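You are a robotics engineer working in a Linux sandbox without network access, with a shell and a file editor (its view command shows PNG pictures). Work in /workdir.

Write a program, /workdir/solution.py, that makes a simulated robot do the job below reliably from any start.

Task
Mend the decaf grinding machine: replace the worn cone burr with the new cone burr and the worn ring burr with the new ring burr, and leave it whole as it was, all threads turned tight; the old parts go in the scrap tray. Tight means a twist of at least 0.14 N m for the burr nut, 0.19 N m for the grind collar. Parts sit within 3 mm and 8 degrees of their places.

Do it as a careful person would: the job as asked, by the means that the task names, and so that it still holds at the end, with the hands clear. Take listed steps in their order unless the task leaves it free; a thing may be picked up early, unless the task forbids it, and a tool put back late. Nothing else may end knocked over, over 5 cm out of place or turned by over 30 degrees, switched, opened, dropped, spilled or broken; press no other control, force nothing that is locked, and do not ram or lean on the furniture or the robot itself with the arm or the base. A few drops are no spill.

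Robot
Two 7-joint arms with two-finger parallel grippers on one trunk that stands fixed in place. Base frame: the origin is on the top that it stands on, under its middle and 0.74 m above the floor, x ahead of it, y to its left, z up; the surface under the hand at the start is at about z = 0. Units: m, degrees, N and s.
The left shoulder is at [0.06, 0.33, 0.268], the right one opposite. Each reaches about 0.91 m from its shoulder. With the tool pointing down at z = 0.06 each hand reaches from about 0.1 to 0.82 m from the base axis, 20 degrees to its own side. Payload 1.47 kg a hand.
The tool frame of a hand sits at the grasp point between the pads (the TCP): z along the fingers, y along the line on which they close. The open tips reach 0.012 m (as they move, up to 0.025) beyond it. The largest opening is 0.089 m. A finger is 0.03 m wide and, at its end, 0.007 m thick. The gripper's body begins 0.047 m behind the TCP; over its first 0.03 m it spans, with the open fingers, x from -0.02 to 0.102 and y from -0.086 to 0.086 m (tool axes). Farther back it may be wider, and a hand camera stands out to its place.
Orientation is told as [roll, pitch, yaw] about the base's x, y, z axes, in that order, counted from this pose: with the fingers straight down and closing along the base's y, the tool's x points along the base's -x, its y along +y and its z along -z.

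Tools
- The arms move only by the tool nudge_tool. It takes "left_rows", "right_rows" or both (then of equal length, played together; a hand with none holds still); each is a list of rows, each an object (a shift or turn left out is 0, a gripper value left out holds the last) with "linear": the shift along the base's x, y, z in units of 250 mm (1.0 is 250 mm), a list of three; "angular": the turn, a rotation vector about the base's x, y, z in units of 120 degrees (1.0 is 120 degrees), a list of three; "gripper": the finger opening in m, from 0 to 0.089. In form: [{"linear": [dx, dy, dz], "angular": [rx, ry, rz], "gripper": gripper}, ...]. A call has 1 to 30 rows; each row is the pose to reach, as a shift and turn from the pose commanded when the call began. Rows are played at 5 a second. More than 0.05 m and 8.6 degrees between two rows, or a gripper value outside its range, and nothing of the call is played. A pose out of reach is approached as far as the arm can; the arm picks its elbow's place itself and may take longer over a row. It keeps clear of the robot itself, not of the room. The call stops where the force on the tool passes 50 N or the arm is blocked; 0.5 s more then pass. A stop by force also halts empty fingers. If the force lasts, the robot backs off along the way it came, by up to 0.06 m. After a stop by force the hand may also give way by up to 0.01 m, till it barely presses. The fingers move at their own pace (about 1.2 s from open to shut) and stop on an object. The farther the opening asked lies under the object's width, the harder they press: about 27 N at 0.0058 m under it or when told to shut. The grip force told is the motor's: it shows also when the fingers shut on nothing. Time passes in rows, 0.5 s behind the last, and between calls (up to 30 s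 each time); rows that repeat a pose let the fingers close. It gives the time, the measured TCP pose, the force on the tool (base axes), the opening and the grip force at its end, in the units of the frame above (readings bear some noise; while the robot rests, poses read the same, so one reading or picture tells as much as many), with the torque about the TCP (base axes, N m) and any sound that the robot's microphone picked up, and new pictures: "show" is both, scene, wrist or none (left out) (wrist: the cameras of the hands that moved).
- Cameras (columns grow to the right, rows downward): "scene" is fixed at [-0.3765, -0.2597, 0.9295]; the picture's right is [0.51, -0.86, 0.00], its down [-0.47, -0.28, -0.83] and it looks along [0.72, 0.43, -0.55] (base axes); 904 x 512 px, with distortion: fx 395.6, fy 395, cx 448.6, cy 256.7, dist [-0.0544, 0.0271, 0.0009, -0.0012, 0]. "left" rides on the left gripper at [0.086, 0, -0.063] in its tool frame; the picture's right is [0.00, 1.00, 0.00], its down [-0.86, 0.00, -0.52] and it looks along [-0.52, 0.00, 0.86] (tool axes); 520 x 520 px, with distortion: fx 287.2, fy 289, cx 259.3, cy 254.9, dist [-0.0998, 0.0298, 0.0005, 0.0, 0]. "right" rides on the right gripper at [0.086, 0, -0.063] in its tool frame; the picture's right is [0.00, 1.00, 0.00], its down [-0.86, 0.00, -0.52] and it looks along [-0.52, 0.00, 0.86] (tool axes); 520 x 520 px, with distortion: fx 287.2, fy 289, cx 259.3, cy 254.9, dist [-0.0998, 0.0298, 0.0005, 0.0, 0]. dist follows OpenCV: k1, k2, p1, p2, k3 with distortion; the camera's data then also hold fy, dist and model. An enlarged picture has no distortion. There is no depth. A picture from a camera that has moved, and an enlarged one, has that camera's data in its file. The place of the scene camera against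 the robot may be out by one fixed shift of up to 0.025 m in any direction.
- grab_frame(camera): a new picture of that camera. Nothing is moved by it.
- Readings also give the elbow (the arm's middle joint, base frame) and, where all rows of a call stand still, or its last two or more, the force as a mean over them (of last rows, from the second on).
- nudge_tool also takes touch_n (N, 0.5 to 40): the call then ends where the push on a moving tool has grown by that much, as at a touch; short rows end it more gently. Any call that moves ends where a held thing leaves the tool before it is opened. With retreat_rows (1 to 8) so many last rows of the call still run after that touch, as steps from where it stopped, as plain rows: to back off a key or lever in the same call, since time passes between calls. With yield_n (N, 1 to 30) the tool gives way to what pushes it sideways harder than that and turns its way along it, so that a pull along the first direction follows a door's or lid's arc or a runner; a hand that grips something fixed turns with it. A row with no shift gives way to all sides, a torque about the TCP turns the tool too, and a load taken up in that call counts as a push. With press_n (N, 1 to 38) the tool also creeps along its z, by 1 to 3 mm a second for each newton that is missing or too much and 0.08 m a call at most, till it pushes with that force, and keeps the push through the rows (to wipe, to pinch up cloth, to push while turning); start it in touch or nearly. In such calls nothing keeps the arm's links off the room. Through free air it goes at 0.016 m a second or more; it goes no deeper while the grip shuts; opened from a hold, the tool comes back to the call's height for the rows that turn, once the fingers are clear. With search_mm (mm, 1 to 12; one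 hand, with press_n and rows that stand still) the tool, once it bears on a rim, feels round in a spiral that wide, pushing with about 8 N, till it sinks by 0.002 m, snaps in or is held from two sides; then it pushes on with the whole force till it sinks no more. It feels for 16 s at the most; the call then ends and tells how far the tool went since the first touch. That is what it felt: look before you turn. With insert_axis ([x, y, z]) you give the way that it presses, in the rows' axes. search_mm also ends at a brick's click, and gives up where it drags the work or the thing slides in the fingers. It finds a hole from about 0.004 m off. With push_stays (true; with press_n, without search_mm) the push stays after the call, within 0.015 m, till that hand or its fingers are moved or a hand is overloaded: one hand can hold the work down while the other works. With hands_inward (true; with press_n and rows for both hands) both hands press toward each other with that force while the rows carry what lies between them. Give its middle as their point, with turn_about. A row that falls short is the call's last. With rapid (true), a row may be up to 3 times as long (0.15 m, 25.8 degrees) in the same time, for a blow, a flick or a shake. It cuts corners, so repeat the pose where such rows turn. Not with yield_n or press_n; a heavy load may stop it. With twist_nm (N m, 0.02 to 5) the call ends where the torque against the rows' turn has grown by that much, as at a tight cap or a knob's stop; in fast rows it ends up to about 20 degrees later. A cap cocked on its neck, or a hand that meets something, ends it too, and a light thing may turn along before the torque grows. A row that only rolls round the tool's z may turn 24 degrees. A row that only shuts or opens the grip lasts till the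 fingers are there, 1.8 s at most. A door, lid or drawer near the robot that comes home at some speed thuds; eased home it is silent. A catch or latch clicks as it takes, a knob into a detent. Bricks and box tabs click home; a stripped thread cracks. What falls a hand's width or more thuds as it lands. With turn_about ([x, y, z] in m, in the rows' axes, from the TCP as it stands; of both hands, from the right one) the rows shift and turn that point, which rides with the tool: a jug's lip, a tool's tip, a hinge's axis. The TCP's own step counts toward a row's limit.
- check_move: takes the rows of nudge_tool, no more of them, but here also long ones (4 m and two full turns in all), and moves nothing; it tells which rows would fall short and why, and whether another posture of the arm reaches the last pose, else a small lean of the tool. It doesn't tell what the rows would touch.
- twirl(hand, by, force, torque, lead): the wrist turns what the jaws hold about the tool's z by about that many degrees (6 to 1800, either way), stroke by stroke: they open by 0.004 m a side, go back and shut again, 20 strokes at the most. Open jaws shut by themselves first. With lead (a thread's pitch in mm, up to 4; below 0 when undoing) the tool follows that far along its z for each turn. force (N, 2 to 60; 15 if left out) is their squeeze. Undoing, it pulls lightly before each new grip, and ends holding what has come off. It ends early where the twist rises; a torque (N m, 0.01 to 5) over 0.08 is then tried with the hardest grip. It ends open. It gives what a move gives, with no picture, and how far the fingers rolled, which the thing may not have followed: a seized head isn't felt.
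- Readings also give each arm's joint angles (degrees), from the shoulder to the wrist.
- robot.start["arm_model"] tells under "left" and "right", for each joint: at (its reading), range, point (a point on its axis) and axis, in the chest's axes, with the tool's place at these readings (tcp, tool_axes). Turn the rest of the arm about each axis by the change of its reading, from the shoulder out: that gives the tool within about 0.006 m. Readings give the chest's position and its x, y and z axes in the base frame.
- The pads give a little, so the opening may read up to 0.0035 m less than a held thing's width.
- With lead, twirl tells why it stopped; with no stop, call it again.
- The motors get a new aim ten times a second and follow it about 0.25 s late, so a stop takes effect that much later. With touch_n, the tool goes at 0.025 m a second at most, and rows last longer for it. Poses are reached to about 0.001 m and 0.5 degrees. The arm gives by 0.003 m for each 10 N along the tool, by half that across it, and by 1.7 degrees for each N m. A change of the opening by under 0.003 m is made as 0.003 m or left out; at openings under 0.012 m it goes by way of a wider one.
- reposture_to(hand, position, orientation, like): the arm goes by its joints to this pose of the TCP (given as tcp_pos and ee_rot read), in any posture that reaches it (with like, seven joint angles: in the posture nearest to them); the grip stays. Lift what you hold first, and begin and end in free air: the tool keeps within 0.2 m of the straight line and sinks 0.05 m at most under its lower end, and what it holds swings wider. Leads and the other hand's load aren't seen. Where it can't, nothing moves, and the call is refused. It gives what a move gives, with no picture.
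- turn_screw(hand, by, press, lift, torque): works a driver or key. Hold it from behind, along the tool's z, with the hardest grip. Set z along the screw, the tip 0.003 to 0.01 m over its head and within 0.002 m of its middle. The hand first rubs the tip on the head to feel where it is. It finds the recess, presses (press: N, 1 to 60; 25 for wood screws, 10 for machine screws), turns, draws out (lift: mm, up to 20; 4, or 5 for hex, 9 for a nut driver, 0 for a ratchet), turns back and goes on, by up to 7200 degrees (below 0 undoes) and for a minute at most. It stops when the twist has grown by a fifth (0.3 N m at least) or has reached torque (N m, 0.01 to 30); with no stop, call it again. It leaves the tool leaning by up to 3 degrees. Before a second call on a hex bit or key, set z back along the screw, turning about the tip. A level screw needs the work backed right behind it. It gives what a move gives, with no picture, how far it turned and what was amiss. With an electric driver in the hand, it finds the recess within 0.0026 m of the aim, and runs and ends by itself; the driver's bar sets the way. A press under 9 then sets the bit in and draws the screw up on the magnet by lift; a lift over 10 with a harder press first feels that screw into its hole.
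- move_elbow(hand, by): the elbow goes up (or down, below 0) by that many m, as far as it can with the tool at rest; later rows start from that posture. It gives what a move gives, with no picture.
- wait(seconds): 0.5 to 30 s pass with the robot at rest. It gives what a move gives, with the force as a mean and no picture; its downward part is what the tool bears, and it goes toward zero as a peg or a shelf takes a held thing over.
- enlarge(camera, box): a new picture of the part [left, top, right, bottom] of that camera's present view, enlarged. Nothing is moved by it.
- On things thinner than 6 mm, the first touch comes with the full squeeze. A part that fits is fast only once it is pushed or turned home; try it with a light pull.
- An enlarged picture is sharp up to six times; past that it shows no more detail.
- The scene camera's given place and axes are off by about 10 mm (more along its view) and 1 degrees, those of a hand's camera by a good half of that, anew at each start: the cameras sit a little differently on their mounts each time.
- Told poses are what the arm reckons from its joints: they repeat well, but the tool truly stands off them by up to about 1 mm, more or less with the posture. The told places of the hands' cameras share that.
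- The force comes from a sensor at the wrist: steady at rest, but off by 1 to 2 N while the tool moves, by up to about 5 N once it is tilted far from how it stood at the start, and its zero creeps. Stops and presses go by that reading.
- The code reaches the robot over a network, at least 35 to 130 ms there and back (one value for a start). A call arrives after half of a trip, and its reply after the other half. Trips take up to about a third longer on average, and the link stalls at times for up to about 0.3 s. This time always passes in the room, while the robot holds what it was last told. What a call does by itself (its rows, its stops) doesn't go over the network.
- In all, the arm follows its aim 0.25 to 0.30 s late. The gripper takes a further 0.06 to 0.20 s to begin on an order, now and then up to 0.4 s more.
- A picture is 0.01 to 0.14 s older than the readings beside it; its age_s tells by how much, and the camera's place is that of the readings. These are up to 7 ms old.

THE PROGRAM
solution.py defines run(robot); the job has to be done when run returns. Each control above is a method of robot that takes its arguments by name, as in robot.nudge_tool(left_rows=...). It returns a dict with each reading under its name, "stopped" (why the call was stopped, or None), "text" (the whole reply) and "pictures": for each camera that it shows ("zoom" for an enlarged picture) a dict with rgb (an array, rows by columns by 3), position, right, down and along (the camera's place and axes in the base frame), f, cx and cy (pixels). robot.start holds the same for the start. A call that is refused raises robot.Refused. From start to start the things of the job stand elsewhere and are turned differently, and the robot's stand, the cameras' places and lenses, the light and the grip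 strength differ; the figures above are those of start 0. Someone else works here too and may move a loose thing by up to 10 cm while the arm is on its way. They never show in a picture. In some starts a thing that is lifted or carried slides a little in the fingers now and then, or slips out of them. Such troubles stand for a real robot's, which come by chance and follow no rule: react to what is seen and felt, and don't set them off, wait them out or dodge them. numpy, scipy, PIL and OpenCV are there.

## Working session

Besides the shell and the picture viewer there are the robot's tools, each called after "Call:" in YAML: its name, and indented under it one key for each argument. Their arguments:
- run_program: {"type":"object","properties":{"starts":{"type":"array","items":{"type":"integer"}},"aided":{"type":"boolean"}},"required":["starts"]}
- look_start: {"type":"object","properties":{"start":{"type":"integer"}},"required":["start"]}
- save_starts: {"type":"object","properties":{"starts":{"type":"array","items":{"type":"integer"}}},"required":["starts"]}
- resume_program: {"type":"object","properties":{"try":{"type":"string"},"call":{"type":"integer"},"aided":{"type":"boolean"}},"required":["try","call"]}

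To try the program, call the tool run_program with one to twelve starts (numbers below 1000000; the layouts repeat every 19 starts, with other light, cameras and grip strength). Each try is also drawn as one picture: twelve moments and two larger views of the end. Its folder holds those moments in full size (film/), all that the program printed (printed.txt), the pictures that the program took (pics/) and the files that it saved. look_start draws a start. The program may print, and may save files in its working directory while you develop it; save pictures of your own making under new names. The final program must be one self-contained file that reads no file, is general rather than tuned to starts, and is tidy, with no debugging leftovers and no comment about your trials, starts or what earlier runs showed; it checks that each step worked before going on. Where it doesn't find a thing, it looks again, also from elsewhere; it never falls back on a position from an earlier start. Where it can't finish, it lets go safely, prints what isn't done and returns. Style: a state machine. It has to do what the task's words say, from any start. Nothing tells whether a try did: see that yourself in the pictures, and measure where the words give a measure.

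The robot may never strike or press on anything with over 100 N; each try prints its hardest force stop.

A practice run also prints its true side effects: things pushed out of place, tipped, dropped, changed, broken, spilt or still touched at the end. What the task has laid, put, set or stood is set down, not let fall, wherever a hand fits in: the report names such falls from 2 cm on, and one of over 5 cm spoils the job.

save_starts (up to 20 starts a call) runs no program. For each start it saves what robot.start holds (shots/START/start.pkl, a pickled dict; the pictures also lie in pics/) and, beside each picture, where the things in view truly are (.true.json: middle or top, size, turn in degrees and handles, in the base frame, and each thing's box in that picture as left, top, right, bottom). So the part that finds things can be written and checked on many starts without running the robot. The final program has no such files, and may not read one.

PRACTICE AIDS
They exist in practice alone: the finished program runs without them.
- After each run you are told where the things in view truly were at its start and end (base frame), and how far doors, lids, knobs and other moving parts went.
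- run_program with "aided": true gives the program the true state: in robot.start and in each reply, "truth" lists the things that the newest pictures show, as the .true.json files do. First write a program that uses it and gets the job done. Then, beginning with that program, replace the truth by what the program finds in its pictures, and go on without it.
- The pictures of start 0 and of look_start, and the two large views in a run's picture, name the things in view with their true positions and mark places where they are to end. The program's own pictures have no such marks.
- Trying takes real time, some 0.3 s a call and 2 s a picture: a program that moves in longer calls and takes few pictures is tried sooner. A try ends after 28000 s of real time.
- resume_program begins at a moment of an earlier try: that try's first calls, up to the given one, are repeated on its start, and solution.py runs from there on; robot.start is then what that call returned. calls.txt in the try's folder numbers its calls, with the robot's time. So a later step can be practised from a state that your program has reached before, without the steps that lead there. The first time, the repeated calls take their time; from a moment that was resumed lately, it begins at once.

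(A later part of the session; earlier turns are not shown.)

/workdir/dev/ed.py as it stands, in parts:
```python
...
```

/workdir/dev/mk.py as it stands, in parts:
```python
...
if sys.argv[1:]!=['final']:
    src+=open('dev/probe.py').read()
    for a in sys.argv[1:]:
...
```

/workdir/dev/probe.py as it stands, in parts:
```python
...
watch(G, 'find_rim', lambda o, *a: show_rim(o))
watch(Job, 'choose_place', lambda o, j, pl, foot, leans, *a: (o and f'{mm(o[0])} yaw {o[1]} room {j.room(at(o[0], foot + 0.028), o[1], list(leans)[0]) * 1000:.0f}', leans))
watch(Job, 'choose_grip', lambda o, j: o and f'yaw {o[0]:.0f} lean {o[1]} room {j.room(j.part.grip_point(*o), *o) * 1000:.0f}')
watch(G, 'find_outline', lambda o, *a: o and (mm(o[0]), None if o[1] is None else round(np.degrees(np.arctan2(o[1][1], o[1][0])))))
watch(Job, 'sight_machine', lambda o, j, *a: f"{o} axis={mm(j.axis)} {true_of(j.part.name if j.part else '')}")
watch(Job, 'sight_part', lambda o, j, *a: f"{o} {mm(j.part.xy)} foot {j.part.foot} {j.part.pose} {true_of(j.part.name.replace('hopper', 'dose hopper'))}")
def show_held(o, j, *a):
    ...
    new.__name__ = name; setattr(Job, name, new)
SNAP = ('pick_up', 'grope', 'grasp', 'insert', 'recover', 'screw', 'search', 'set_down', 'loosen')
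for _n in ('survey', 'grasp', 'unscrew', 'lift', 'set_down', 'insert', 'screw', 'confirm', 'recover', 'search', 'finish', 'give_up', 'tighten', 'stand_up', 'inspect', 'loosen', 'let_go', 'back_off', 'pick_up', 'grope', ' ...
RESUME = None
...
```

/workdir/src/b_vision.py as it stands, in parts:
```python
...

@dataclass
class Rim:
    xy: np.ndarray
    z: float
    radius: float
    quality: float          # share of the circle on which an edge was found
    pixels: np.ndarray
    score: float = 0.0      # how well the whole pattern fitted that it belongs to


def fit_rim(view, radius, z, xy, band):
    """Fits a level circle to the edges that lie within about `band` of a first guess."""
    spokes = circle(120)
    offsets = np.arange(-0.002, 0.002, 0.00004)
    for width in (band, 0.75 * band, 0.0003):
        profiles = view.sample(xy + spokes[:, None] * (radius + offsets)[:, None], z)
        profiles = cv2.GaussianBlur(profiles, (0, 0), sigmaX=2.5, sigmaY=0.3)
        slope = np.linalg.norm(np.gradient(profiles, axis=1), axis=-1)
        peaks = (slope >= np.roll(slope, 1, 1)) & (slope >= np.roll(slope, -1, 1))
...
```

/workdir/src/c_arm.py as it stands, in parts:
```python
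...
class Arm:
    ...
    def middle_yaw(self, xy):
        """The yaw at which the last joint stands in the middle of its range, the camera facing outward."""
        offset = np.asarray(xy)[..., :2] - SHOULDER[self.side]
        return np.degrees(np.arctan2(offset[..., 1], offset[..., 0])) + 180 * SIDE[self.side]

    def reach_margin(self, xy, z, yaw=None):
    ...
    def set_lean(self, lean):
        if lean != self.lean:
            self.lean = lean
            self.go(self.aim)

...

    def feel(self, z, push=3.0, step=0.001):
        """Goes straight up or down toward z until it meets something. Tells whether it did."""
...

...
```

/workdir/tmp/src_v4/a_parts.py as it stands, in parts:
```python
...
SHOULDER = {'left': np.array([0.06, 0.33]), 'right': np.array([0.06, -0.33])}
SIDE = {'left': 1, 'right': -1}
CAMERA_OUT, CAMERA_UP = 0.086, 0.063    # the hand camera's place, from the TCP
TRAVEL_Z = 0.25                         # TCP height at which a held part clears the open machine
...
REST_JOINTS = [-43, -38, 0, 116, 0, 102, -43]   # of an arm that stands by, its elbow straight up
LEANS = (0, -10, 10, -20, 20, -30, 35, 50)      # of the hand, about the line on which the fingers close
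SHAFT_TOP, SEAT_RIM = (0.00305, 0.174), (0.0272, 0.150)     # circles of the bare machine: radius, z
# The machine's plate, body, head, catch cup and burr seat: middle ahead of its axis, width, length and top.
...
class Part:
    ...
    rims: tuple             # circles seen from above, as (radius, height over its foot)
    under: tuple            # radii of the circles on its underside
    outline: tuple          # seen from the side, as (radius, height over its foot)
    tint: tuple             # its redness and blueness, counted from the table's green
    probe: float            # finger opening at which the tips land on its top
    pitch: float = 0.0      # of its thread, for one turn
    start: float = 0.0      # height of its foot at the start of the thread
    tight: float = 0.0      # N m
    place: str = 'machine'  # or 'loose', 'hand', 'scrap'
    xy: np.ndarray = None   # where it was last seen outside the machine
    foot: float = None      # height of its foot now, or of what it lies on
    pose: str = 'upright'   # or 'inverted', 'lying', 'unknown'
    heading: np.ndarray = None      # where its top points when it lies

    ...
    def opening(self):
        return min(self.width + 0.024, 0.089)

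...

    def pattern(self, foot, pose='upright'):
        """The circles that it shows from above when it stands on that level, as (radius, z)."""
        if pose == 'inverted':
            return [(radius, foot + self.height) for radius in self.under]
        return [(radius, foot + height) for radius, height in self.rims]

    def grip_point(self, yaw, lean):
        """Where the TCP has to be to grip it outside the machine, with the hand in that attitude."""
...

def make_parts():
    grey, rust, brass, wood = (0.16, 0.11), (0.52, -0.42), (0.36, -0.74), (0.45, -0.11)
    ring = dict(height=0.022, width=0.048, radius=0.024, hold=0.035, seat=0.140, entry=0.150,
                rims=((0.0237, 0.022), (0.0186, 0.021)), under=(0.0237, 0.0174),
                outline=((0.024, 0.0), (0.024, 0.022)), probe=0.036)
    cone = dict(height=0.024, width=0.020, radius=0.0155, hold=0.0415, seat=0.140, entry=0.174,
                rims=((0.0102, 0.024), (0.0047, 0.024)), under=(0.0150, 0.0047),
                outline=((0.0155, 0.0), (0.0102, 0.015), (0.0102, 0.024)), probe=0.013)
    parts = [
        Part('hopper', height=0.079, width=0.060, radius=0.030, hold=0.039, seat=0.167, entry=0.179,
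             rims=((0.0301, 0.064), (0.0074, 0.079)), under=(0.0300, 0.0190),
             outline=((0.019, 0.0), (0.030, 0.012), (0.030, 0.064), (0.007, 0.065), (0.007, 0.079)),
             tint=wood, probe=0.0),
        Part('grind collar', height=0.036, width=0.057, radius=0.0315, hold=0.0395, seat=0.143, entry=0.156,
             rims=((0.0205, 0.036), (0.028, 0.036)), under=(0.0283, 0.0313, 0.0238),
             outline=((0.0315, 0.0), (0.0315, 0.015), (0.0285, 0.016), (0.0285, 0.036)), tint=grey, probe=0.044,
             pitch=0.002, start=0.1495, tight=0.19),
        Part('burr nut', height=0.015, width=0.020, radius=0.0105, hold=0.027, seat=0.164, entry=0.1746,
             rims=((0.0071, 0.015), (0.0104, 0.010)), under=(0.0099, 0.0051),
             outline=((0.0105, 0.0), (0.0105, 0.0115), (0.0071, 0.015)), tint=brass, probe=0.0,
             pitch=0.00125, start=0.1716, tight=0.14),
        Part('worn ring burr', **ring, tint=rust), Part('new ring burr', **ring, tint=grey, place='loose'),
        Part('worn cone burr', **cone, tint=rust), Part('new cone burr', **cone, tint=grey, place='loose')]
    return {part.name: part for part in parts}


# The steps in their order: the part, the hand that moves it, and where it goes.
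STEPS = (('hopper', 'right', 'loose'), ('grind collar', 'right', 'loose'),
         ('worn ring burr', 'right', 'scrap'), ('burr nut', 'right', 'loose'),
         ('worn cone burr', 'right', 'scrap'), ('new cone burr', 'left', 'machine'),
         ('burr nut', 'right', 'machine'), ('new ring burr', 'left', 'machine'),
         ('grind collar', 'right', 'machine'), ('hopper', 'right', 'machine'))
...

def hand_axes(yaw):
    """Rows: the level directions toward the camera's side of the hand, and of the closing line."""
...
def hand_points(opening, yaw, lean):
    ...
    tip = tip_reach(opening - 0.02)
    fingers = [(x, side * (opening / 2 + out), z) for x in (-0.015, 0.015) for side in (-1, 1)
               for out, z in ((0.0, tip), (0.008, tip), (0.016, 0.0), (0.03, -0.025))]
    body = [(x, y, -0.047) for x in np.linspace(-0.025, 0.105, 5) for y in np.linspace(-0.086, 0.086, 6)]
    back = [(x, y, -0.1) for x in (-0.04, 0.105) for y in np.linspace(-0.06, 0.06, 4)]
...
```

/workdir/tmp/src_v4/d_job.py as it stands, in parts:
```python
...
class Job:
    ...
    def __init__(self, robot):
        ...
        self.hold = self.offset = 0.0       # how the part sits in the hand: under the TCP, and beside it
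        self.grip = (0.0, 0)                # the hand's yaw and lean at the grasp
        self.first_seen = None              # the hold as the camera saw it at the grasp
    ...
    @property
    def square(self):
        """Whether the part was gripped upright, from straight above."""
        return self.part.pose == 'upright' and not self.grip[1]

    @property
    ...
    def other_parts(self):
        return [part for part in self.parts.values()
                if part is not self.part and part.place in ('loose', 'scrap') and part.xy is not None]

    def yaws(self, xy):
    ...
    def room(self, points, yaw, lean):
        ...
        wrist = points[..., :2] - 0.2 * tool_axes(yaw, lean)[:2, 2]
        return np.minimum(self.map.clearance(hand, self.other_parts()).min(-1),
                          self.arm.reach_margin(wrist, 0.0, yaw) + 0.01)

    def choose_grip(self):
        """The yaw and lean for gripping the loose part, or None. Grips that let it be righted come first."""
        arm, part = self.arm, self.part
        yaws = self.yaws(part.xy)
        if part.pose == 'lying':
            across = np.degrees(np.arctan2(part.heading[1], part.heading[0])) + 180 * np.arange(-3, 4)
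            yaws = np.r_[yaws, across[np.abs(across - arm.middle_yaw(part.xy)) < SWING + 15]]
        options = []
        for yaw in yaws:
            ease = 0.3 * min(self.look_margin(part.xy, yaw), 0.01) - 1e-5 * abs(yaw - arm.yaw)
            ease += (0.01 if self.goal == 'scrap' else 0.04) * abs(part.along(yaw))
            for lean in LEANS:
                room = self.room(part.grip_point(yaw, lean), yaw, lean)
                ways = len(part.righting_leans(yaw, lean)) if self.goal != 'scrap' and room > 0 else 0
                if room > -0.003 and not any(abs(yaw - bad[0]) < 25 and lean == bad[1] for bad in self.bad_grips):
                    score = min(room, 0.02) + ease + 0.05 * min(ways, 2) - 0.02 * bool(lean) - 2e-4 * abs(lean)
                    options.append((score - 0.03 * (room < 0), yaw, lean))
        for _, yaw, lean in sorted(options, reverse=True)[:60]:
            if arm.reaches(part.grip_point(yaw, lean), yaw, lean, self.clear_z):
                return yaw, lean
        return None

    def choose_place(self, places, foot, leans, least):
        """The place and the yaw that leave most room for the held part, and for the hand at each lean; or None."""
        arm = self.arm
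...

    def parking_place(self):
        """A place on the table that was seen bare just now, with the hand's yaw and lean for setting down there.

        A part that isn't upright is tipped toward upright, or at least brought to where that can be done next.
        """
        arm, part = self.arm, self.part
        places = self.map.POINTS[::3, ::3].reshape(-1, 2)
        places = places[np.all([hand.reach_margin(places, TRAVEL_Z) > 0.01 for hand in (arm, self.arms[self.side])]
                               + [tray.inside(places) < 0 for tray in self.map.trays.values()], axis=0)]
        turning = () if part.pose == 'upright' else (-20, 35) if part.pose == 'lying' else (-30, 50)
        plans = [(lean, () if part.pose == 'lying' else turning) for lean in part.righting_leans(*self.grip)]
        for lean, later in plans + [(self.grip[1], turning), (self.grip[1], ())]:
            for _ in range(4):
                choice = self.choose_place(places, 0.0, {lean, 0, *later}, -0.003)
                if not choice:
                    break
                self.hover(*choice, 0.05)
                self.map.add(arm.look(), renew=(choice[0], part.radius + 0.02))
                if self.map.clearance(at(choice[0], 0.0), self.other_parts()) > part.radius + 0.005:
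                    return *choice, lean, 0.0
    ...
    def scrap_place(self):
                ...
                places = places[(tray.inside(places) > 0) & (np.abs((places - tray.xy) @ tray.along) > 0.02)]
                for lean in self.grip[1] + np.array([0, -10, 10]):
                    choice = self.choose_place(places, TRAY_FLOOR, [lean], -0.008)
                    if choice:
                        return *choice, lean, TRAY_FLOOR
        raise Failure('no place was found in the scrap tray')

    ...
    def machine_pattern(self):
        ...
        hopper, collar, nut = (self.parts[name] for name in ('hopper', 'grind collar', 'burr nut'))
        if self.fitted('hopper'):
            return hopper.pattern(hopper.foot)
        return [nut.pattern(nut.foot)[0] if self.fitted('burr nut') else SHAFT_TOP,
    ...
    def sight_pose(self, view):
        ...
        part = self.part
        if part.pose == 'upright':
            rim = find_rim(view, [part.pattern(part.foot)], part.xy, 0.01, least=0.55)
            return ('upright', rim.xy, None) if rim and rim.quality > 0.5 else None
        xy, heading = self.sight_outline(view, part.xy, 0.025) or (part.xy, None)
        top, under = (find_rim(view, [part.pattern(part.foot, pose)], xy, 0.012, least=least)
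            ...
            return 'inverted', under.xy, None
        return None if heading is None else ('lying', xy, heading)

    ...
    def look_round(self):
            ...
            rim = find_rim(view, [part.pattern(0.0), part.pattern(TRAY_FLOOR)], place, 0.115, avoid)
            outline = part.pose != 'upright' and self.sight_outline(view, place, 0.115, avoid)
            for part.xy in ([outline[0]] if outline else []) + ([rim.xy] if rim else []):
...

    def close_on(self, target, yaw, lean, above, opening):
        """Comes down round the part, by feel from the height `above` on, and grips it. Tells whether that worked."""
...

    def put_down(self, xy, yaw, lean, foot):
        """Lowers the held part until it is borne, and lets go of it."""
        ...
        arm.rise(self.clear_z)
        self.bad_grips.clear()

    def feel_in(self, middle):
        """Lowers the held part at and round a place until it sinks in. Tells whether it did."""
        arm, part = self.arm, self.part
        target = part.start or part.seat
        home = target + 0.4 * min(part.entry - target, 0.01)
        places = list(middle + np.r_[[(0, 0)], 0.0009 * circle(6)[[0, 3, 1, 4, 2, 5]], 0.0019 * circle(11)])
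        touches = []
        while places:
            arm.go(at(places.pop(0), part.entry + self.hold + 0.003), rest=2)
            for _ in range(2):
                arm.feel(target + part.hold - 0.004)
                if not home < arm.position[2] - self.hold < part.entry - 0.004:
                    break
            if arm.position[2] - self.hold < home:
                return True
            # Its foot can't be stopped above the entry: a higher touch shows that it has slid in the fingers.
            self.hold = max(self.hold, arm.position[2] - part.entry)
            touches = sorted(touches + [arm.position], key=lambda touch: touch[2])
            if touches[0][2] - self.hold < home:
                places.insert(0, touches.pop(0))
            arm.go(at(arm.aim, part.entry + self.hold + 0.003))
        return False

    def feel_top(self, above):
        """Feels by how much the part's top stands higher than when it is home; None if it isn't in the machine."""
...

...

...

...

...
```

View /workdir/tmp/a.png

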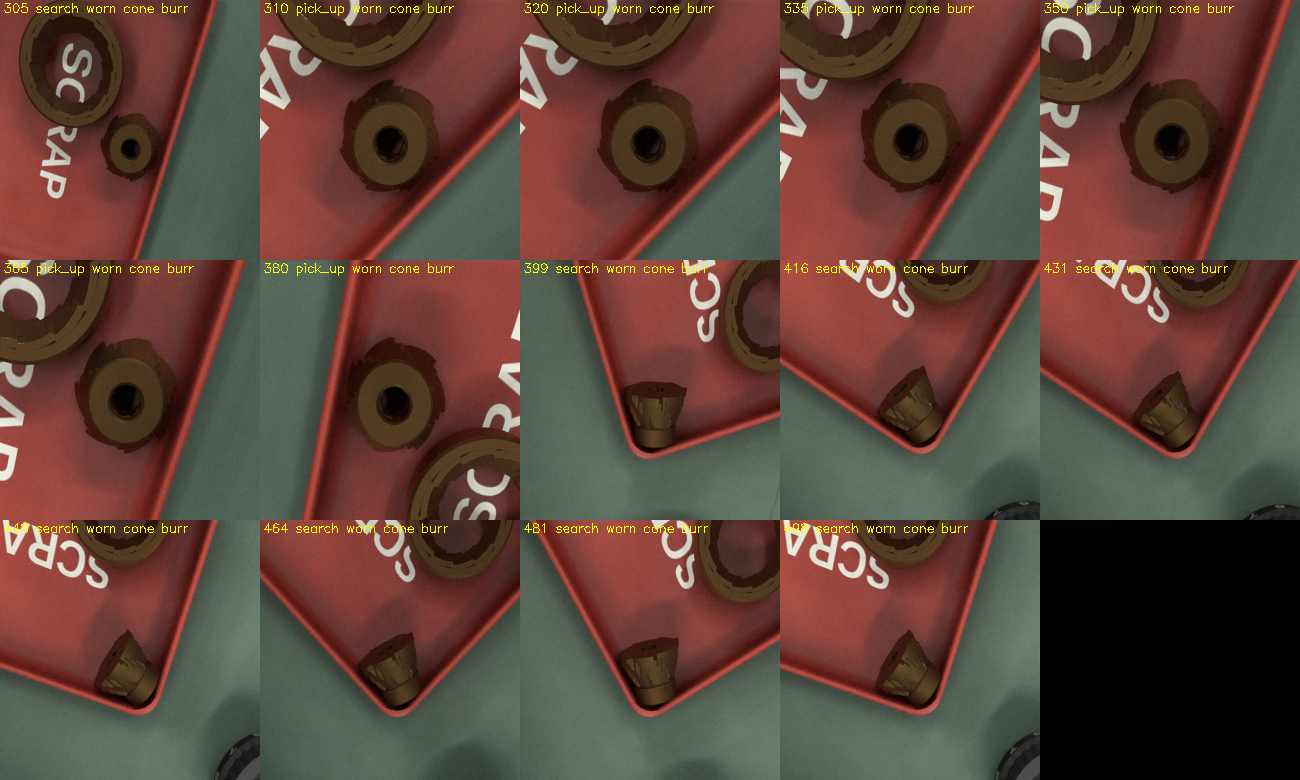

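```bash
cd /workdir && cut -c1-330 runs/039_start44/log.txt | sed 's/Tz=[-0-9.]* //; s/; the readings.*//' | grep -v '^R in\|None$\|TRUTH'; python3 dev/mont.py 039 560 2 '0[1-9]*_scene' '0[1-9]*_right'
```

```text
  #1 5s mv l  p=259.2,520.9,419.8 r=0.1,0.1,-179.9 F=-0.1,0.3,-0.1 g=88.9 J=5,-43,-26,115,-18,103,-20 
  #2 10s mv r  p=259.6,-520.4,419.4 r=-0.3,0.1,-180.0 F=0.7,0.5,0.1 g=88.9 J=-17,-37,-16,116,-9,100,-31 
  #3 13s mv l  p=300.1,199.2,360.1 r=-0.4,-0.1,180.0 F=0.0,0.1,0.3 g=20.3 J=10,-40,12,129,7,91,20 
  #4 16s mv l  p=299.4,99.8,360.1 r=89.9,0.1,180.0 F=-1.1,1.2,0.1 g=20.3 J=32,-48,-29,165,77,70,-30 
  #5 18s mv r  p=300.4,-199.2,360.2 r=0.3,0.1,-179.8 F=0.3,0.4,0.1 g=19.9 J=-10,-45,24,128,16,94,8 
  #6 21s mv r  p=300.2,-100.3,359.6 r=-89.9,0.0,180.0 F=0.2,0.1,0.6 g=19.9 J=6,-41,-9,164,84,88,-33 
  #7 22s mv l  p=299.7,25.0,360.3 r=89.8,0.1,179.9 F=-1.3,1.8,0.3 g=20.3 J=41,-41,-18,162,96,61,-37 
  #8 25s mv r {'touch_n': 3} p=300.1,-45.4,359.9 r=-89.9,0.0,-180.0 F=0.4,0.4,0.9 g=19.9 J=11,-40,1,163,97,80,-34 
  #9 26s mv r {'touch_n': 3} p=300.2,-34.4,359.7 r=-89.8,0.0,-180.0 F=0.3,0.0,0.5 g=19.9 J=12,-39,2,163,99,79,-34 
  #10 27s mv r {'touch_n': 3} p=299.7,-29.6,359.8 r=-89.8,0.0,-180.0 F=0.5,0.0,0.3 g=19.9 J=13,-39,3,162,100,78,-34 
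  #11 28s mv r {'touch_n': 3} p=300.5,-27.0,359.6 r=-89.8,0.0,-180.0 F=0.2,-0.1,0.5 g=19.9 J=13,-38,4,162,101,78,-35 
  #12 29s mv r {'touch_n': 3} p=300.4,-25.5,359.8 r=-89.8,0.0,180.0 F=0.3,-0.1,0.2 g=19.9 J=13,-38,4,162,101,78,-35 
  #13 grab_frame r 
  #14 grab_frame l 
  #15 grab_frame s 
  #16 30s mv r {'touch_n': 3} p=300.8,-23.9,359.6 r=-89.9,0.0,180.0 F=-0.1,-0.6,0.8 g=19.9 J=14,-38,4,162,101,78,-35 stopped in row 5 (right hand): TOUCH (hand on the other arm)
R touch stopped in row 5 (right hand): the force on the tool changed by as much as was asked (hand on the other arm); the commanded pose now lies on the row's line, as far along as the tool got
  #17 31s mv r  p=299.3,-100.2,360.5 r=-89.9,0.0,179.9 F=0.6,0.3,0.9 g=19.9 J=6,-42,-9,164,84,87,-32 
  #18 35s mv l  p=299.3,101.1,375.7 r=0.0,0.0,-90.1 F=-0.4,0.3,-0.2 g=20.3 J=-20,-42,40,117,26,97,105 
  #19 36s mv l  p=299.9,12.6,375.6 r=-0.1,0.0,-90.1 F=-0.5,0.3,0.0 g=47.6 J=-26,-35,55,106,28,95,116 
  #20 39s mv r {'touch_n': 3} p=299.0,-58.0,360.5 r=-90.0,0.0,-179.9 F=0.7,0.5,1.0 g=71.4 J=11,-41,-2,164,94,82,-33 
  #21 40s mv r {'touch_n': 3} p=299.3,-38.1,360.0 r=-90.0,0.0,-180.0 F=0.6,0.5,0.9 g=71.4 J=13,-40,1,163,98,79,-34 
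  #22 41s mv r {'touch_n': 3} p=299.3,-28.1,360.2 r=-90.0,0.0,-180.0 F=0.6,0.1,0.3 g=71.4 J=14,-39,3,162,100,78,-35 
  #23 42s mv r {'touch_n': 3} p=299.2,-17.7,360.2 r=-90.0,-0.1,-180.0 F=0.2,0.4,0.6 g=71.4 J=15,-38,4,162,103,76,-35 
  #24 grab_frame r 
  #25 grab_frame s 
  #26 43s mv r  p=299.4,-100.3,360.3 r=-90.1,0.0,179.8 F=0.6,0.1,0.5 g=71.4 J=6,-42,-10,164,84,87,-33 
  #27 46s mv l  p=299.7,201.1,359.9 r=0.0,-0.3,179.7 F=-0.3,0.5,-0.1 g=47.2 J=4,-41,15,129,10,92,16 
  #28 49s mv l  p=259.4,522.0,420.4 r=-0.1,-0.3,179.9 F=-0.4,0.2,-0.3 g=47.6 J=-2,-40,-23,116,-15,102,-24 
  #29 52s mv r  p=299.8,-200.5,360.7 r=0.2,0.1,179.8 F=0.0,0.3,-0.3 g=71.4 J=-9,-44,23,128,15,94,9 
  #30 54s mv r  p=258.8,-520.8,419.7 r=0.0,0.1,179.8 F=-0.2,0.6,-0.1 g=71.4 J=-16,-38,-16,116,-10,100,-30 
END 54.4 []
```

View /workdir/tmp/a.png

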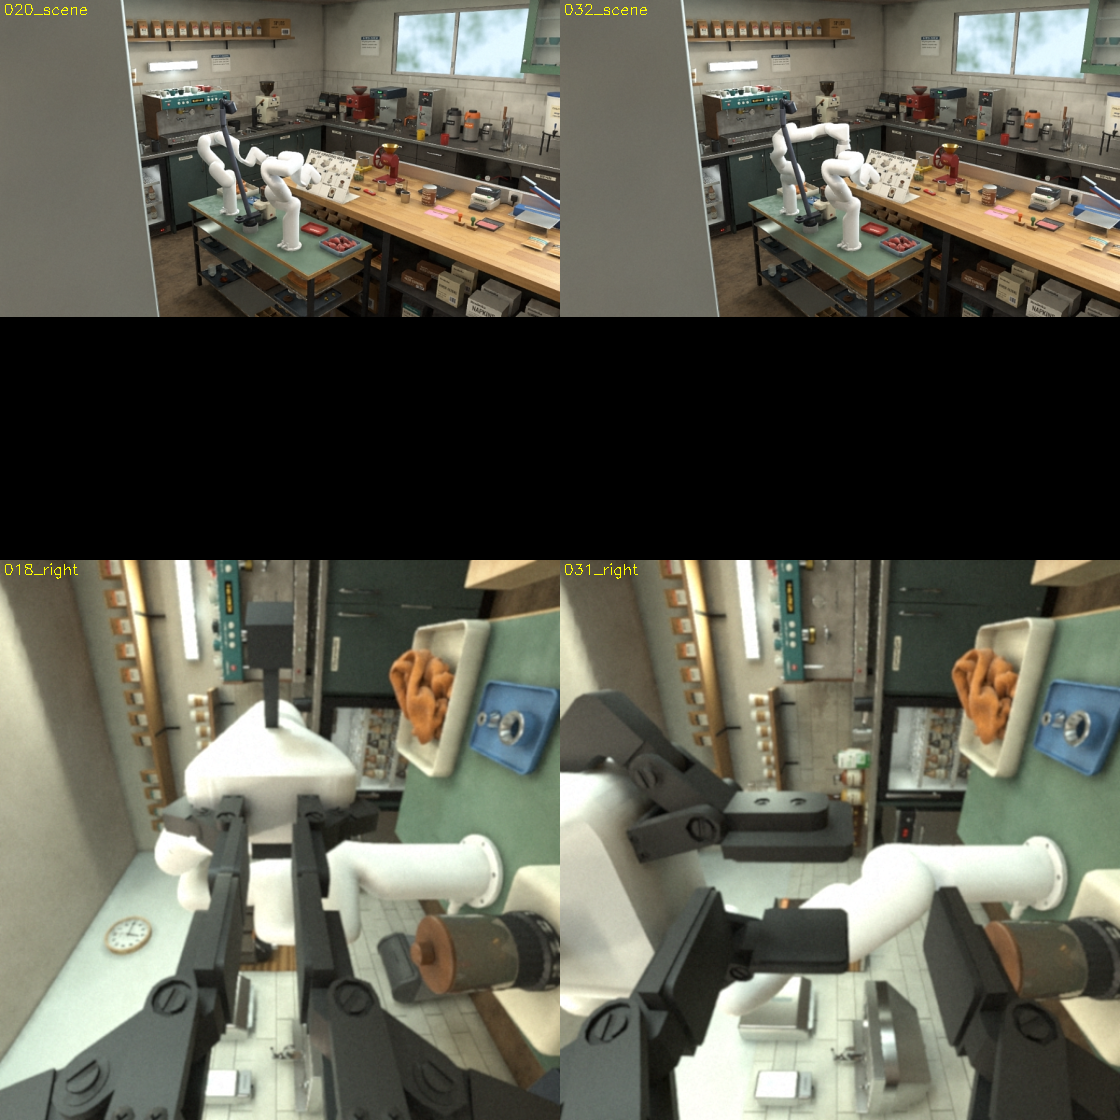

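```bash
cd /workdir && python3 - <<'E'
import sys,re; sys.path.insert(0,'dev')
from ed import *
# ---------------- parts
sub(A,"SIDE = {'left': 1, 'right': -1}\n","SIDE, OTHER = {'left': 1, 'right': -1}, {'left': 'right', 'right': 'left'}\n")
sub(A,"LEANS = (0, -10, 10, -20, 20, -30, 35, 50)      # of the hand, about the line on which the fingers close\n",
"LEANS = (-10, 10, -20, 20, -30, 35)     # of the hand, about the line on which the fingers close\nMEETING = np.array([0.31, 0.0, 0.36])   # where a part is passed from hand to hand, in free air\n")
sub(A,'''@dataclass
class Part:''','''@dataclass
class Grip:
    """How the hand stands to a part. The TCP is counted from the level under the part's middle."""
    kind: str               # 'square': upright and on its axis; 'foot': its top left free for the other hand; 'rough'
    yaw: float
    up: float
    ahead: float = 0.0      # toward the camera's side of the hand
    lean: float = 0.0

    def point(self, xy, foot):
        return at(xy + self.ahead * hand_axes(self.yaw)[0], foot + self.up)

    def resembles(self, other):
        return abs(self.yaw - other.yaw) < 25 and self.lean == other.lean and abs(self.ahead - other.ahead) < 0.002


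@dataclass
class Part:''')
sub(A,"""    under: tuple            # radii of the circles on its underside
    outline: tuple          # seen from the side, as (radius, height over its foot)
    tint: tuple             # its redness and blueness, counted from the table's green
    probe: float            # finger opening at which the tips land on its top
""","""    tint: tuple             # its redness and blueness, counted from the table's green
    probe: float            # finger opening at which the tips land on its top
    under: tuple = ()       # circles seen when it stands on its head, as (radius, height over the table)
    outline: tuple = ()     # seen when it has toppled, as (half width, place along it from its foot)
    toppled: str = 'lying'  # its pose then
    waist: float = 0.0      # height over its foot at which the two hands meet when it is turned over
""")
sub(A,"heading: np.ndarray = None      # where its top points when it lies","heading: np.ndarray = None      # where its top points when it has toppled")
sub(A,"return min(self.width + 0.024, 0.089)","return 2 * self.radius + 0.012")
method(A,'pattern','''
    def pattern(self, foot, pose='upright'):
        """The circles that it shows from above when it stands on that level, as (radius, z)."""
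        return [(radius, foot + height) for radius, height in (self.rims if pose == 'upright' else self.under)]
''')
s=open(A).read()
i=s.index("    def grip_point(self, yaw, lean):"); k=s.index("def make_parts():")
s=s[:i]+'''    def grips(self, yaw):
        """The ways to grip it outside the machine, with the hand at that yaw."""
        up, ahead = (self.hold, 0.0) if self.pose == 'upright' else self.leaning_grip(0)
        grips = [Grip('rough', yaw, up, shift) for shift in (-0.008, 0.008)]
        grips += [Grip('rough', yaw, *self.leaning_grip(lean), lean) for lean in LEANS]
        grips.append(Grip('square' if self.pose == 'upright' else 'rough', yaw, up))
        along = 1.0 if self.heading is None else -self.heading @ hand_axes(yaw)[0]
        if self.pose == 'inverted' and abs(along) > 0.99:
            grips.append(Grip('foot', yaw, self.height - self.waist + 0.001 + tip_reach(2 * self.radius)))
        if self.pose == 'lying' and along > 0.99:
            grips.append(Grip('foot', yaw, up, self.height / 2 - self.waist + 0.016))
        return grips

    def leaning_grip(self, lean):
        """The TCP's place, up and ahead. A small part is taken near the pads' lowest corner, just over the table."""
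        high = self.radius if self.pose == 'lying' else 0.66 * self.height
        sin, cos = np.sin(np.radians(abs(lean))), np.cos(np.radians(lean))
        from_edge = min(0.015, (high - 0.003) / (sin + cos))
        from_tip = min(0.01, (high - 0.003 - from_edge * sin) / cos)
        on_pad = [np.sign(lean) * (from_edge - 0.015), 0, tip_reach(2 * self.radius) - from_tip]
        ahead, _, down = tool_axes(0, lean) @ on_pad
        return high - down, ahead


'''+s[k:]
i=s.index("def make_parts():"); k=s.index("    return {part.name: part for part in parts}")
s=s[:i]+'''def make_parts():
    """All parts. The open hopper and its lid count on their own only after a fall has parted them."""
    grey, rust, brass, wood, smoke = (0.16, 0.11), (0.52, -0.42), (0.36, -0.74), (0.45, -0.11), (0.2, -0.03)
    hopper = dict(width=0.060, radius=0.030, hold=0.039, seat=0.167, entry=0.179)
    ring = dict(height=0.022, width=0.048, radius=0.024, hold=0.035, seat=0.140, entry=0.150, probe=0.036,
                rims=((0.0237, 0.022), (0.0186, 0.021)), under=((0.0237, 0.022), (0.0174, 0.022)),
                outline=((0.024, 0.0), (0.024, 0.022)), waist=0.011)
    cone = dict(height=0.024, width=0.020, radius=0.0155, hold=0.0415, seat=0.140, entry=0.174, probe=0.013,
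                rims=((0.0102, 0.024), (0.0047, 0.024)), under=((0.015, 0.024), (0.0047, 0.024)),
                outline=((0.0155, 0.0), (0.0102, 0.015), (0.0102, 0.024)), waist=0.012)
    parts = [
        Part('hopper', **hopper, height=0.079, rims=((0.0301, 0.064), (0.0074, 0.079)), tint=wood, probe=0.0),
        Part('open hopper', **hopper, height=0.060, rims=((0.0298, 0.060), (0.019, 0.012)), tint=smoke, probe=0.052,
             under=((0.019, 0.060), (0.030, 0.048)),
             outline=((0.019, 0.0), (0.019, 0.011), (0.030, 0.012), (0.030, 0.060)), waist=0.034),
        Part('hopper lid', height=0.026, width=0.015, radius=0.030, hold=0.039, seat=0.220, entry=0.227,
             rims=((0.0301, 0.011), (0.0074, 0.026)), tint=wood, probe=0.0, under=((0.0301, 0.019), (0.027, 0.026)),
             outline=tuple((0.030 * x, 0.013 + 0.0265 * y) for x, y in circle(24)[np.arange(-6, 7)]),
             toppled='inverted', waist=0.014),
        Part('grind collar', height=0.036, width=0.057, radius=0.0315, hold=0.0395, seat=0.143, entry=0.156,
             rims=((0.0205, 0.036), (0.028, 0.036)), tint=grey, probe=0.044,
             under=((0.0283, 0.036), (0.0313, 0.036), (0.0238, 0.036)),
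             outline=((0.0315, 0.0), (0.0315, 0.015), (0.0285, 0.016), (0.0285, 0.036)), waist=0.017,
             pitch=0.002, start=0.1495, tight=0.19),
        Part('burr nut', height=0.015, width=0.020, radius=0.0105, hold=0.027, seat=0.164, entry=0.1746,
             rims=((0.0071, 0.015), (0.0104, 0.010)), tint=brass, probe=0.0, under=((0.0099, 0.015), (0.0051, 0.015)),
             outline=((0.0105, 0.0), (0.0105, 0.0115), (0.0071, 0.015)), waist=0.006,
             pitch=0.00125, start=0.1716, tight=0.14),
        Part('worn ring burr', **ring, tint=rust), Part('new ring burr', **ring, tint=grey, place='loose'),
        Part('worn cone burr', **cone, tint=rust), Part('new cone burr', **cone, tint=grey, place='loose')]
'''+s[k:]
open(A,'w').write(s)
sub(A,"up, ahead = (self.hold, 0.0) if self.pose == 'upright' else self.leaning_grip(0)","up = self.hold if self.pose == 'upright' else self.leaning_grip(0)[0]")
sub(A,'''    fingers = [(x, side * (opening / 2 + out), z) for x in (-0.015, 0.015) for side in (-1, 1)
               for out, z in ((0.0, tip), (0.008, tip), (0.016, 0.0), (0.03, -0.025))]
''','''    fingers = [(x, side * (opening / 2 + out), z) for side in (-1, 1)
               for out, z, count in ((0.0, tip, 7), (0.008, tip, 7), (0.016, 0.0, 3), (0.03, -0.025, 3))
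               for x in np.linspace(-0.015, 0.015, count)]
''')
# ---------------- arm
sub(C,'''        if lean != self.lean:
            self.lean = lean
''','''        if lean != self.lean or self.roll:
            self.lean, self.roll = lean, 0.0
''')
sub(C,'''    def feel(self, z,''','''    def face_other(self, short, opening=None):
        """Points the fingers level at the other hand, with the TCP that far short of the meeting place."""
        aside = np.array([0, SIDE[self.side], 0])
        self.travel(MEETING + 0.2 * aside, 180 * SIDE[self.side], MEETING[2])
        self.roll = 90 * SIDE[self.side]
        self.go(MEETING + 0.1 * aside, grip=opening)
        self.go(MEETING + short * aside)

    def feel(self, z,''')
# ---------------- job
sub(D,"self.grip = (0.0, 0)                # the hand's yaw and lean at the grasp","self.grip = Grip('rough', 0.0, 0.0)     # the last one taken")
method(D,'square','''
    def square(self):
        return self.grip.kind == 'square'
''')
sub(D,"""        return [part for part in self.parts.values()
                if part is not self.part and part.place in ('loose', 'scrap') and part.xy is not None]
""","""        return [part for part in self.parts.values() if part is not self.part
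                and part.place in ('loose', 'scrap') and part.xy is not None and part.pose != 'unknown']
""")
sub(D,"""        return np.minimum(self.map.clearance(hand, self.other_parts()).min(-1),
                          self.arm.reach_margin(wrist, 0.0, yaw) + 0.01)
""","""        return np.min([self.map.clearance(hand, self.other_parts()).min(-1), self.arm.reach_margin(wrist, 0.0) + 0.01,
                       self.arm.camera_margin(wrist, yaw) - 0.015], axis=0)
""")
method(D,'choose_grip','''
    def choose_grip(self):
        """The best way to grip the loose part, or None."""
        arm, part = self.arm, self.part
        worth = {'square': 0.03, 'foot': -1.0 if self.goal == 'scrap' else 0.06, 'rough': 0.0}
        yaws = [(yaw, 0) for yaw in self.yaws(part.xy)]
        if part.heading is not None:
            yaws = [(bearing(part.heading) + turn + askew, askew) for turn in range(-540, 541, 90)
                    for askew in (-15, 0, 15)]
        options = []
        for yaw, askew in yaws:
            if abs(yaw - arm.middle_yaw(part.xy)) > SWING + 15:
                continue
            ease = 0.3 * min(self.look_margin(part.xy, yaw), 0.01) - 1e-5 * abs(yaw - arm.yaw) - 0.01 * bool(askew)
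            for grip in part.grips(yaw):
                room = self.room(grip.point(part.xy, part.foot), yaw, grip.lean)
                if room > -0.003 and not any(grip.resembles(bad) for bad in self.bad_grips):
                    cost = 0.04 * (room < 0) + 0.5 * abs(grip.ahead) + 0.02 * bool(grip.lean) + 2e-4 * abs(grip.lean)
                    options.append((min(room, 0.02) + ease + worth[grip.kind] - cost, grip))
        for _, grip in sorted(options, key=lambda option: -option[0])[:60]:
            if arm.reaches(grip.point(part.xy, part.foot), grip.yaw, grip.lean, self.clear_z):
                return grip
        return None
''')
method(D,'choose_place','''
    def choose_place(self, places, foot, least, turn=None):
        """The place and the hand's stance that leave most room for the held part and the hand; or None.

        With a turn, there has to be room for the next grip too, with the hand level and turned that much farther.
        """
        arm = self.arm
        floor = self.map.clearance(at(places, foot), self.other_parts()) - self.part.radius - 0.012
        options = []
        for yaw in SIDE[arm.side] * np.arange(0, 450, 15.0):
            grip = Grip(self.grip.kind, yaw, self.hold, -self.offset, self.grip.lean)
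            swing = yaw - arm.middle_yaw(places)
            open_ = (floor > least) & (np.abs(swing) <= SWING) & (np.abs(wrap(swing + (turn or 0))) <= SWING)
            if not open_.any() or any(grip.resembles(bad) for bad in self.bad_grips):
                continue
            spots = places[open_]
            rooms = [floor[open_], self.look_margin(spots, yaw) + 0.02,
                     self.room(grip.point(spots, foot), yaw, grip.lean)]
            if turn is not None:
                rooms.append(self.room(at(spots, foot + min(self.hold, self.part.hold)), yaw + turn, 0))
            room = np.min(rooms, axis=0)
            options.append((room.max(), spots[room.argmax()], grip))
        for room, xy, grip in sorted(options, key=lambda option: -option[0]):
            if room > least and arm.reaches(grip.point(xy, foot), grip.yaw, grip.lean, self.clear_z):
                return xy, grip
        return None
''')
method(D,'parking_place','''
    def parking_place(self):
        """A place on the table that was seen bare just now. A lying part is turned so that its foot can be gripped."""
        arm, part = self.arm, self.part
        places = self.map.POINTS[::3, ::3].reshape(-1, 2)
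        places = places[np.all([hand.reach_margin(places, TRAVEL_Z) > 0.01 for hand in (arm, self.arms[self.side])]
                               + [tray.inside(places) < 0 for tray in self.map.trays.values()], axis=0)]
        turn = 0.0 if part.heading is None else bearing(part.heading) - self.grip.yaw
        for _ in range(6):
            choice = self.choose_place(places, 0.0, 0.0, turn) or self.choose_place(places, 0.0, -0.003)
            if not choice:
                break
            xy, grip = choice
            self.hover(xy, grip.yaw, 0.05)
            self.map.add(arm.look(), renew=(xy, part.radius + 0.02))
            if self.map.clearance(at(xy, 0.0), self.other_parts()) > part.radius + 0.005:
                return xy, 0.0, grip
        raise Failure(f'there is no room on the table for the {part.name}')
''')
sub(D,"""                for lean in self.grip[1] + np.array([0, -10, 10]):
                    choice = self.choose_place(places, TRAY_FLOOR, [lean], -0.008)
                    if choice:
                        return *choice, lean, TRAY_FLOOR
""","""                choice = self.choose_place(places, TRAY_FLOOR, -0.008)
                if choice:
                    return choice[0], TRAY_FLOOR, choice[1]
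""")
sub(D,"""        if self.fitted('hopper'):
            return hopper.pattern(hopper.foot)""","""        if self.fitted('hopper') and self.fitted('hopper lid'):
            return hopper.pattern(hopper.foot)""")
sub(D,"""        if part.pose == 'upright':
            rim = find_rim(view, [part.pattern(part.foot)], part.xy, 0.01, least=0.55)""","""        if part.pose == 'upright' or not part.outline:
            rim = find_rim(view, [part.pattern(part.foot)], part.xy, 0.01, least=0.55)""")
sub(D,"return None if heading is None else ('lying', xy, heading)","return None if heading is None else (part.toppled, xy, heading)")
sub(D,"outline = part.pose != 'upright' and self.sight_outline","outline = part.pose != 'upright' and part.outline and self.sight_outline")
method(D,'close_on','''
    def close_on(self, xy, grip, above, opening):
        """Comes down round the part, by feel from the height `above` on, and grips it. Tells whether that worked."""
        arm, part = self.arm, self.part
        self.grip, self.first_seen = grip, None
        target = grip.point(xy, part.foot)
        if grip.lean or abs(grip.yaw - arm.yaw) > 20:
            arm.rise(self.clear_z)
        arm.go(at(target, min(arm.aim[2], self.clear_z)), grip.yaw, grip=opening)
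        arm.set_lean(grip.lean)
        arm.go(at(target, min(above, arm.aim[2])), rest=1)
        narrow = part.place != 'machine' and self.room(target, grip.yaw, grip.lean) < 0.003
        if not arm.feel(target[2], push=4, step=0.002 if narrow else 0.004):
            arm.shut()
            self.hold = arm.position[2] - part.foot
            self.offset = float(hand_axes(grip.yaw)[0] @ (xy - arm.position[:2]))
            if self.square:
                self.first_seen = self.seen_in_hand()
                held = abs(arm.gap - part.width) < 0.004 and abs((self.first_seen or self.hold) - self.hold) < 0.004
            else:
                arm.held_gap = min(part.width, part.height)
                held = arm.held_gap - 0.003 < arm.gap < opening - 0.004
            if held:
                return True
            arm.release(opening)
        arm.rise(self.clear_z)
        return False
''')
method(D,'put_down','''
    def put_down(self, xy, foot, grip):
        """Lowers the held part until it is borne, and lets go of it."""
        arm, part = self.arm, self.part
        doubt = 0.0 if self.square else 0.025
        self.grip = grip
        arm.travel(grip.point(xy, foot + 0.03 + 2 * doubt), grip.yaw, self.clear_z, grip.lean)
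        self.sight_held()
        if not arm.feel(foot + self.hold + 0.004 + doubt, step=0.003):
            arm.feel(foot + 0.012, push=2)
        if arm.position[2] > foot + self.hold + 0.015 + doubt:
            raise Hindered(f'something is in the way of the {part.name}')
        arm.release(min(arm.gap + 0.014, 0.089))
        part.place, part.xy, part.foot = 'loose', xy, foot
        part.pose = 'upright' if self.square else 'unknown'
        arm.rise(self.clear_z)
        self.bad_grips.clear()
''')
sub(D,"""        if part.pose == 'upright':
            part.pose = 'unknown'
            return self.search
""","""        if part.name == 'hopper':
            return self.find_pieces
        if part.pose == 'upright':
            part.pose = 'unknown'
            return self.search
""")
sub(D,'''    def grope(self):''','''    def find_pieces(self):
        """The hopper isn't whole any more. It is put together again on the machine, and the step is taken up anew."""
        hopper, pieces = self.part, ('open hopper', 'hopper lid')
        self.count('put together', 2)
        for name in reversed(pieces):
            part = self.part = self.parts[name]
            part.place, part.pose, part.xy, part.foot = 'loose', 'unknown', hopper.xy, 0.0
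            self.look_round()
        hopper.place, hopper.pose, hopper.foot = 'machine', 'upright', hopper.seat
        self.steps[:0] = [(name, self.side, 'machine') for name in pieces]
        return self.next_step

    def grope(self):''')
sub(D,"""        if self.part.place == 'machine':
            return self.grasp
""","""        if self.part.place == 'machine':
            return self.grasp
""")
sub(D,"""            outward = np.degrees(np.arctan2(*(xy - self.axis)[::-1])) + turn
            yaw = arm.middle_yaw(xy) + (outward - arm.middle_yaw(xy) + 90) % 180 - 90
            tips = SEAT_RIM[1] + 0.003 if distance(xy, self.axis) < 0.045 else part.foot + 0.003
            target = at(xy, tips + tip_reach(part.width))
            if self.close_on(target, yaw, 0, target[2] + part.height + 0.04, min(part.opening + 0.02, 0.089)):
                if not arm.feel(target[2] + 0.03, push=6, step=0.002):
""","""            yaw = arm.middle_yaw(xy) + (bearing(xy - self.axis) + turn - arm.middle_yaw(xy) + 90) % 180 - 90
            tips = SEAT_RIM[1] + 0.003 if distance(xy, self.axis) < 0.045 else part.foot + 0.003
            z = max(tips + tip_reach(part.width), part.entry + part.height - 0.04)
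            grip = Grip('rough', yaw, z - part.foot)
            if self.close_on(xy, grip, z + part.height + 0.04, min(part.opening + 0.03, 0.089)):
                if not arm.feel(z + 0.03, push=6, step=0.002):
""")
sub(D,"part.pose, part.foot = 'unknown', MACHINE[1][3]","part.pose, part.heading, part.foot = 'unknown', None, MACHINE[1][3]")
sub(D,"""        if part.pose == 'upright' and not self.sight_part(grip[0]):
            return self.search
        target = part.grip_point(*grip)
        roomy = part.pose == 'upright' and not grip[1] and self.room(target + [0, 0, 0.02], *grip) > 0.008
        if self.close_on(target, *grip, part.top + 0.035 if roomy else 0.2, part.opening):
""","""        if part.pose == 'upright' and not self.sight_part(grip.yaw):
            return self.search
        above = grip.point(part.xy, part.top - grip.up + 0.035)
        roomy = not grip.lean and self.room(above, grip.yaw, 0) > 0.008
        if self.close_on(part.xy, grip, above[2] if roomy else 0.2, part.opening):
""")
sub(D,"self.use('left' if self.arm.side == 'right' else 'right')","self.use(OTHER[self.arm.side])")
sub(D,"held = self.close_on(at(self.axis, part.foot + part.hold), yaw, 0, part.top + 0.035, part.opening)","held = self.close_on(self.axis, Grip('square', yaw, part.hold), part.top + 0.035, part.opening)")
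sub(D,"""        return self.insert if self.goal == 'machine' and self.square and arm.side == self.side else self.set_down
""","""        self.bad_grips.clear()
        if self.grip.kind == 'foot':
            return self.turn_over
        return self.insert if self.goal == 'machine' and self.square and arm.side == self.side else self.set_down

    def turn_over(self):
        \"\"\"Passes a part that is held by its foot to the other hand, which takes its top and so holds it upright.\"\"\"
        giver, taker, part = self.arm, self.arms[OTHER[self.arm.side]], self.part
        self.count('turn over', 5)
        aside, short = np.array([0, SIDE[giver.side], 0]), tip_reach(part.width) + 0.001
        if part.pose == 'inverted':
            giver.face_other(tip_reach(giver.gap) + 0.001)
        else:
            giver.travel(MEETING + 0.016 * aside + [0, 0, self.hold - part.radius], 270 * aside[1], MEETING[2])
        try:
            taker.face_other(short + part.height - part.waist + 0.01, part.opening)
            taker.move(MEETING - short * aside, step=0.002, touch_n=3)
            taker.shut()
            if part.width - 0.004 < taker.gap < part.opening - 0.004:
                giver.release(part.opening)
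                self.arm, taker.holding, part.heading = taker, True, None
                self.hold, self.offset = part.waist + abs(taker.position[1]), 0.0
                self.grip = Grip('rough', taker.yaw, self.hold)
            else:
                taker.release(part.opening)
        finally:
            idle = self.arms[OTHER[self.arm.side]]
            idle.go(idle.aim + [0, 0.09 * SIDE[idle.side], 0])
            idle.stand_by(self.clear_z)
        self.arm.set_lean(0)
        return self.set_down
""")
sub(D,"""        if arm.holding:
            return self.lift
        self.bad_grips.append(self.grip)
        arm.release""","""        self.bad_grips.append(self.grip)
        if arm.holding:
            arm.rise(self.clear_z)
            return self.set_down
        arm.release""")
sub(A,'''def hand_axes(yaw):''','''def bearing(direction):
    return np.degrees(np.arctan2(direction[..., 1], direction[..., 0]))


def wrap(angle):
    return (angle + 180) % 360 - 180


def hand_axes(yaw):''')
sub(C,'''        offset = np.asarray(xy)[..., :2] - SHOULDER[self.side]
        return np.degrees(np.arctan2(offset[..., 1], offset[..., 0])) + 180 * SIDE[self.side]
''','''        return bearing(np.asarray(xy)[..., :2] - SHOULDER[self.side]) + 180 * SIDE[self.side]
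''')
p='dev/probe.py'
sub(p,"""watch(Job, 'choose_place', lambda o, j, pl, foot, leans, *a: (o and f'{mm(o[0])} yaw {o[1]} room {j.room(at(o[0], foot + 0.028), o[1], list(leans)[0]) * 1000:.0f}', leans))
watch(Job, 'choose_grip', lambda o, j: o and f'yaw {o[0]:.0f} lean {o[1]} room {j.room(j.part.grip_point(*o), *o) * 1000:.0f}')""",
"""watch(Job, 'choose_place', lambda o, j, pl, foot, *a: o and f'{mm(o[0])} yaw {o[1].yaw} room {j.room(o[1].point(o[0], foot), o[1].yaw, o[1].lean) * 1000:.0f} {a}')
watch(Job, 'choose_grip', lambda o, j: o and f'{j.arm.side[0]} {o.kind} yaw {o.yaw:.0f} lean {o.lean:.0f} ahead {o.ahead * 1000:.0f} room {j.room(o.point(j.part.xy, j.part.foot), o.yaw, o.lean) * 1000:.0f}')""")
sub(p,"j.part.name.replace('hopper', 'dose hopper')","{'hopper': 'dose hopper', 'open hopper': 'dose hopper'}.get(j.part.name, j.part.name)",2)
sub(p,"'make_room', 'find_spares')","'make_room', 'find_spares', 'turn_over', 'find_pieces')")
sub(p,"'set_down', 'loosen')\n","'set_down', 'loosen', 'turn_over', 'find_pieces')\n")
E
python3 dev/mk.py; awk 'length>120{print FILENAME": "FNR}' src/*.py
cat > dev/t14.py <<'E'
from off import *
for f,xy,z in (('034_start33/pics/096_zoom.png',(0.27,-0.074),0.03),('034_start18/pics/107_zoom.png',(0.267,0.106),0.03),('034_start33/pics/100_zoom.png',(0.335,-0.222),0.02)):
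    j=snap(sorted(glob.glob('/workdir/runs/'+f.split('/')[0]+'/snap_*'))[-1]); a=j.arms['right']
    v=View(load('/workdir/runs/'+f),a.mount,a.white); P=grid(xy,0.045,0.0005); r,b=v.tint(P,z); d=np.linalg.norm(P-xy,axis=-1)
    print(f,[(int(k*1000),round(float(np.median(r[m])),2),round(float(np.median(b[m])),2)) for k in np.arange(0.004,0.042,0.005) for m in [abs(d-k)<0.002]])
E
cd dev; python3 t14.py
```

```text
lines 1634
034_start33/pics/096_zoom.png [(4, 0.04, 0.02), (9, 0.06, 0.01), (14, 0.09, -0.01), (19, 0.27, -0.04), (24, 0.24, -0.04), (29, 0.11, -0.01), (34, 0.04, -0.01), (39, 0.02, 0.0)]
034_start18/pics/107_zoom.png [(4, 0.05, 0.0), (9, 0.05, 0.01), (14, 0.06, -0.0), (19, 0.24, -0.04), (24, 0.28, -0.06), (29, 0.26, -0.05), (34, 0.0, -0.0), (39, -0.01, 0.0)]
034_start33/pics/100_zoom.png [(4, 0.47, -0.13), (9, 0.47, -0.13), (14, 0.47, -0.13), (19, 0.47, -0.13), (24, 0.47, -0.14), (29, 0.41, -0.09), (34, 0.02, 0.0), (39, 0.02, 0.0)]
```

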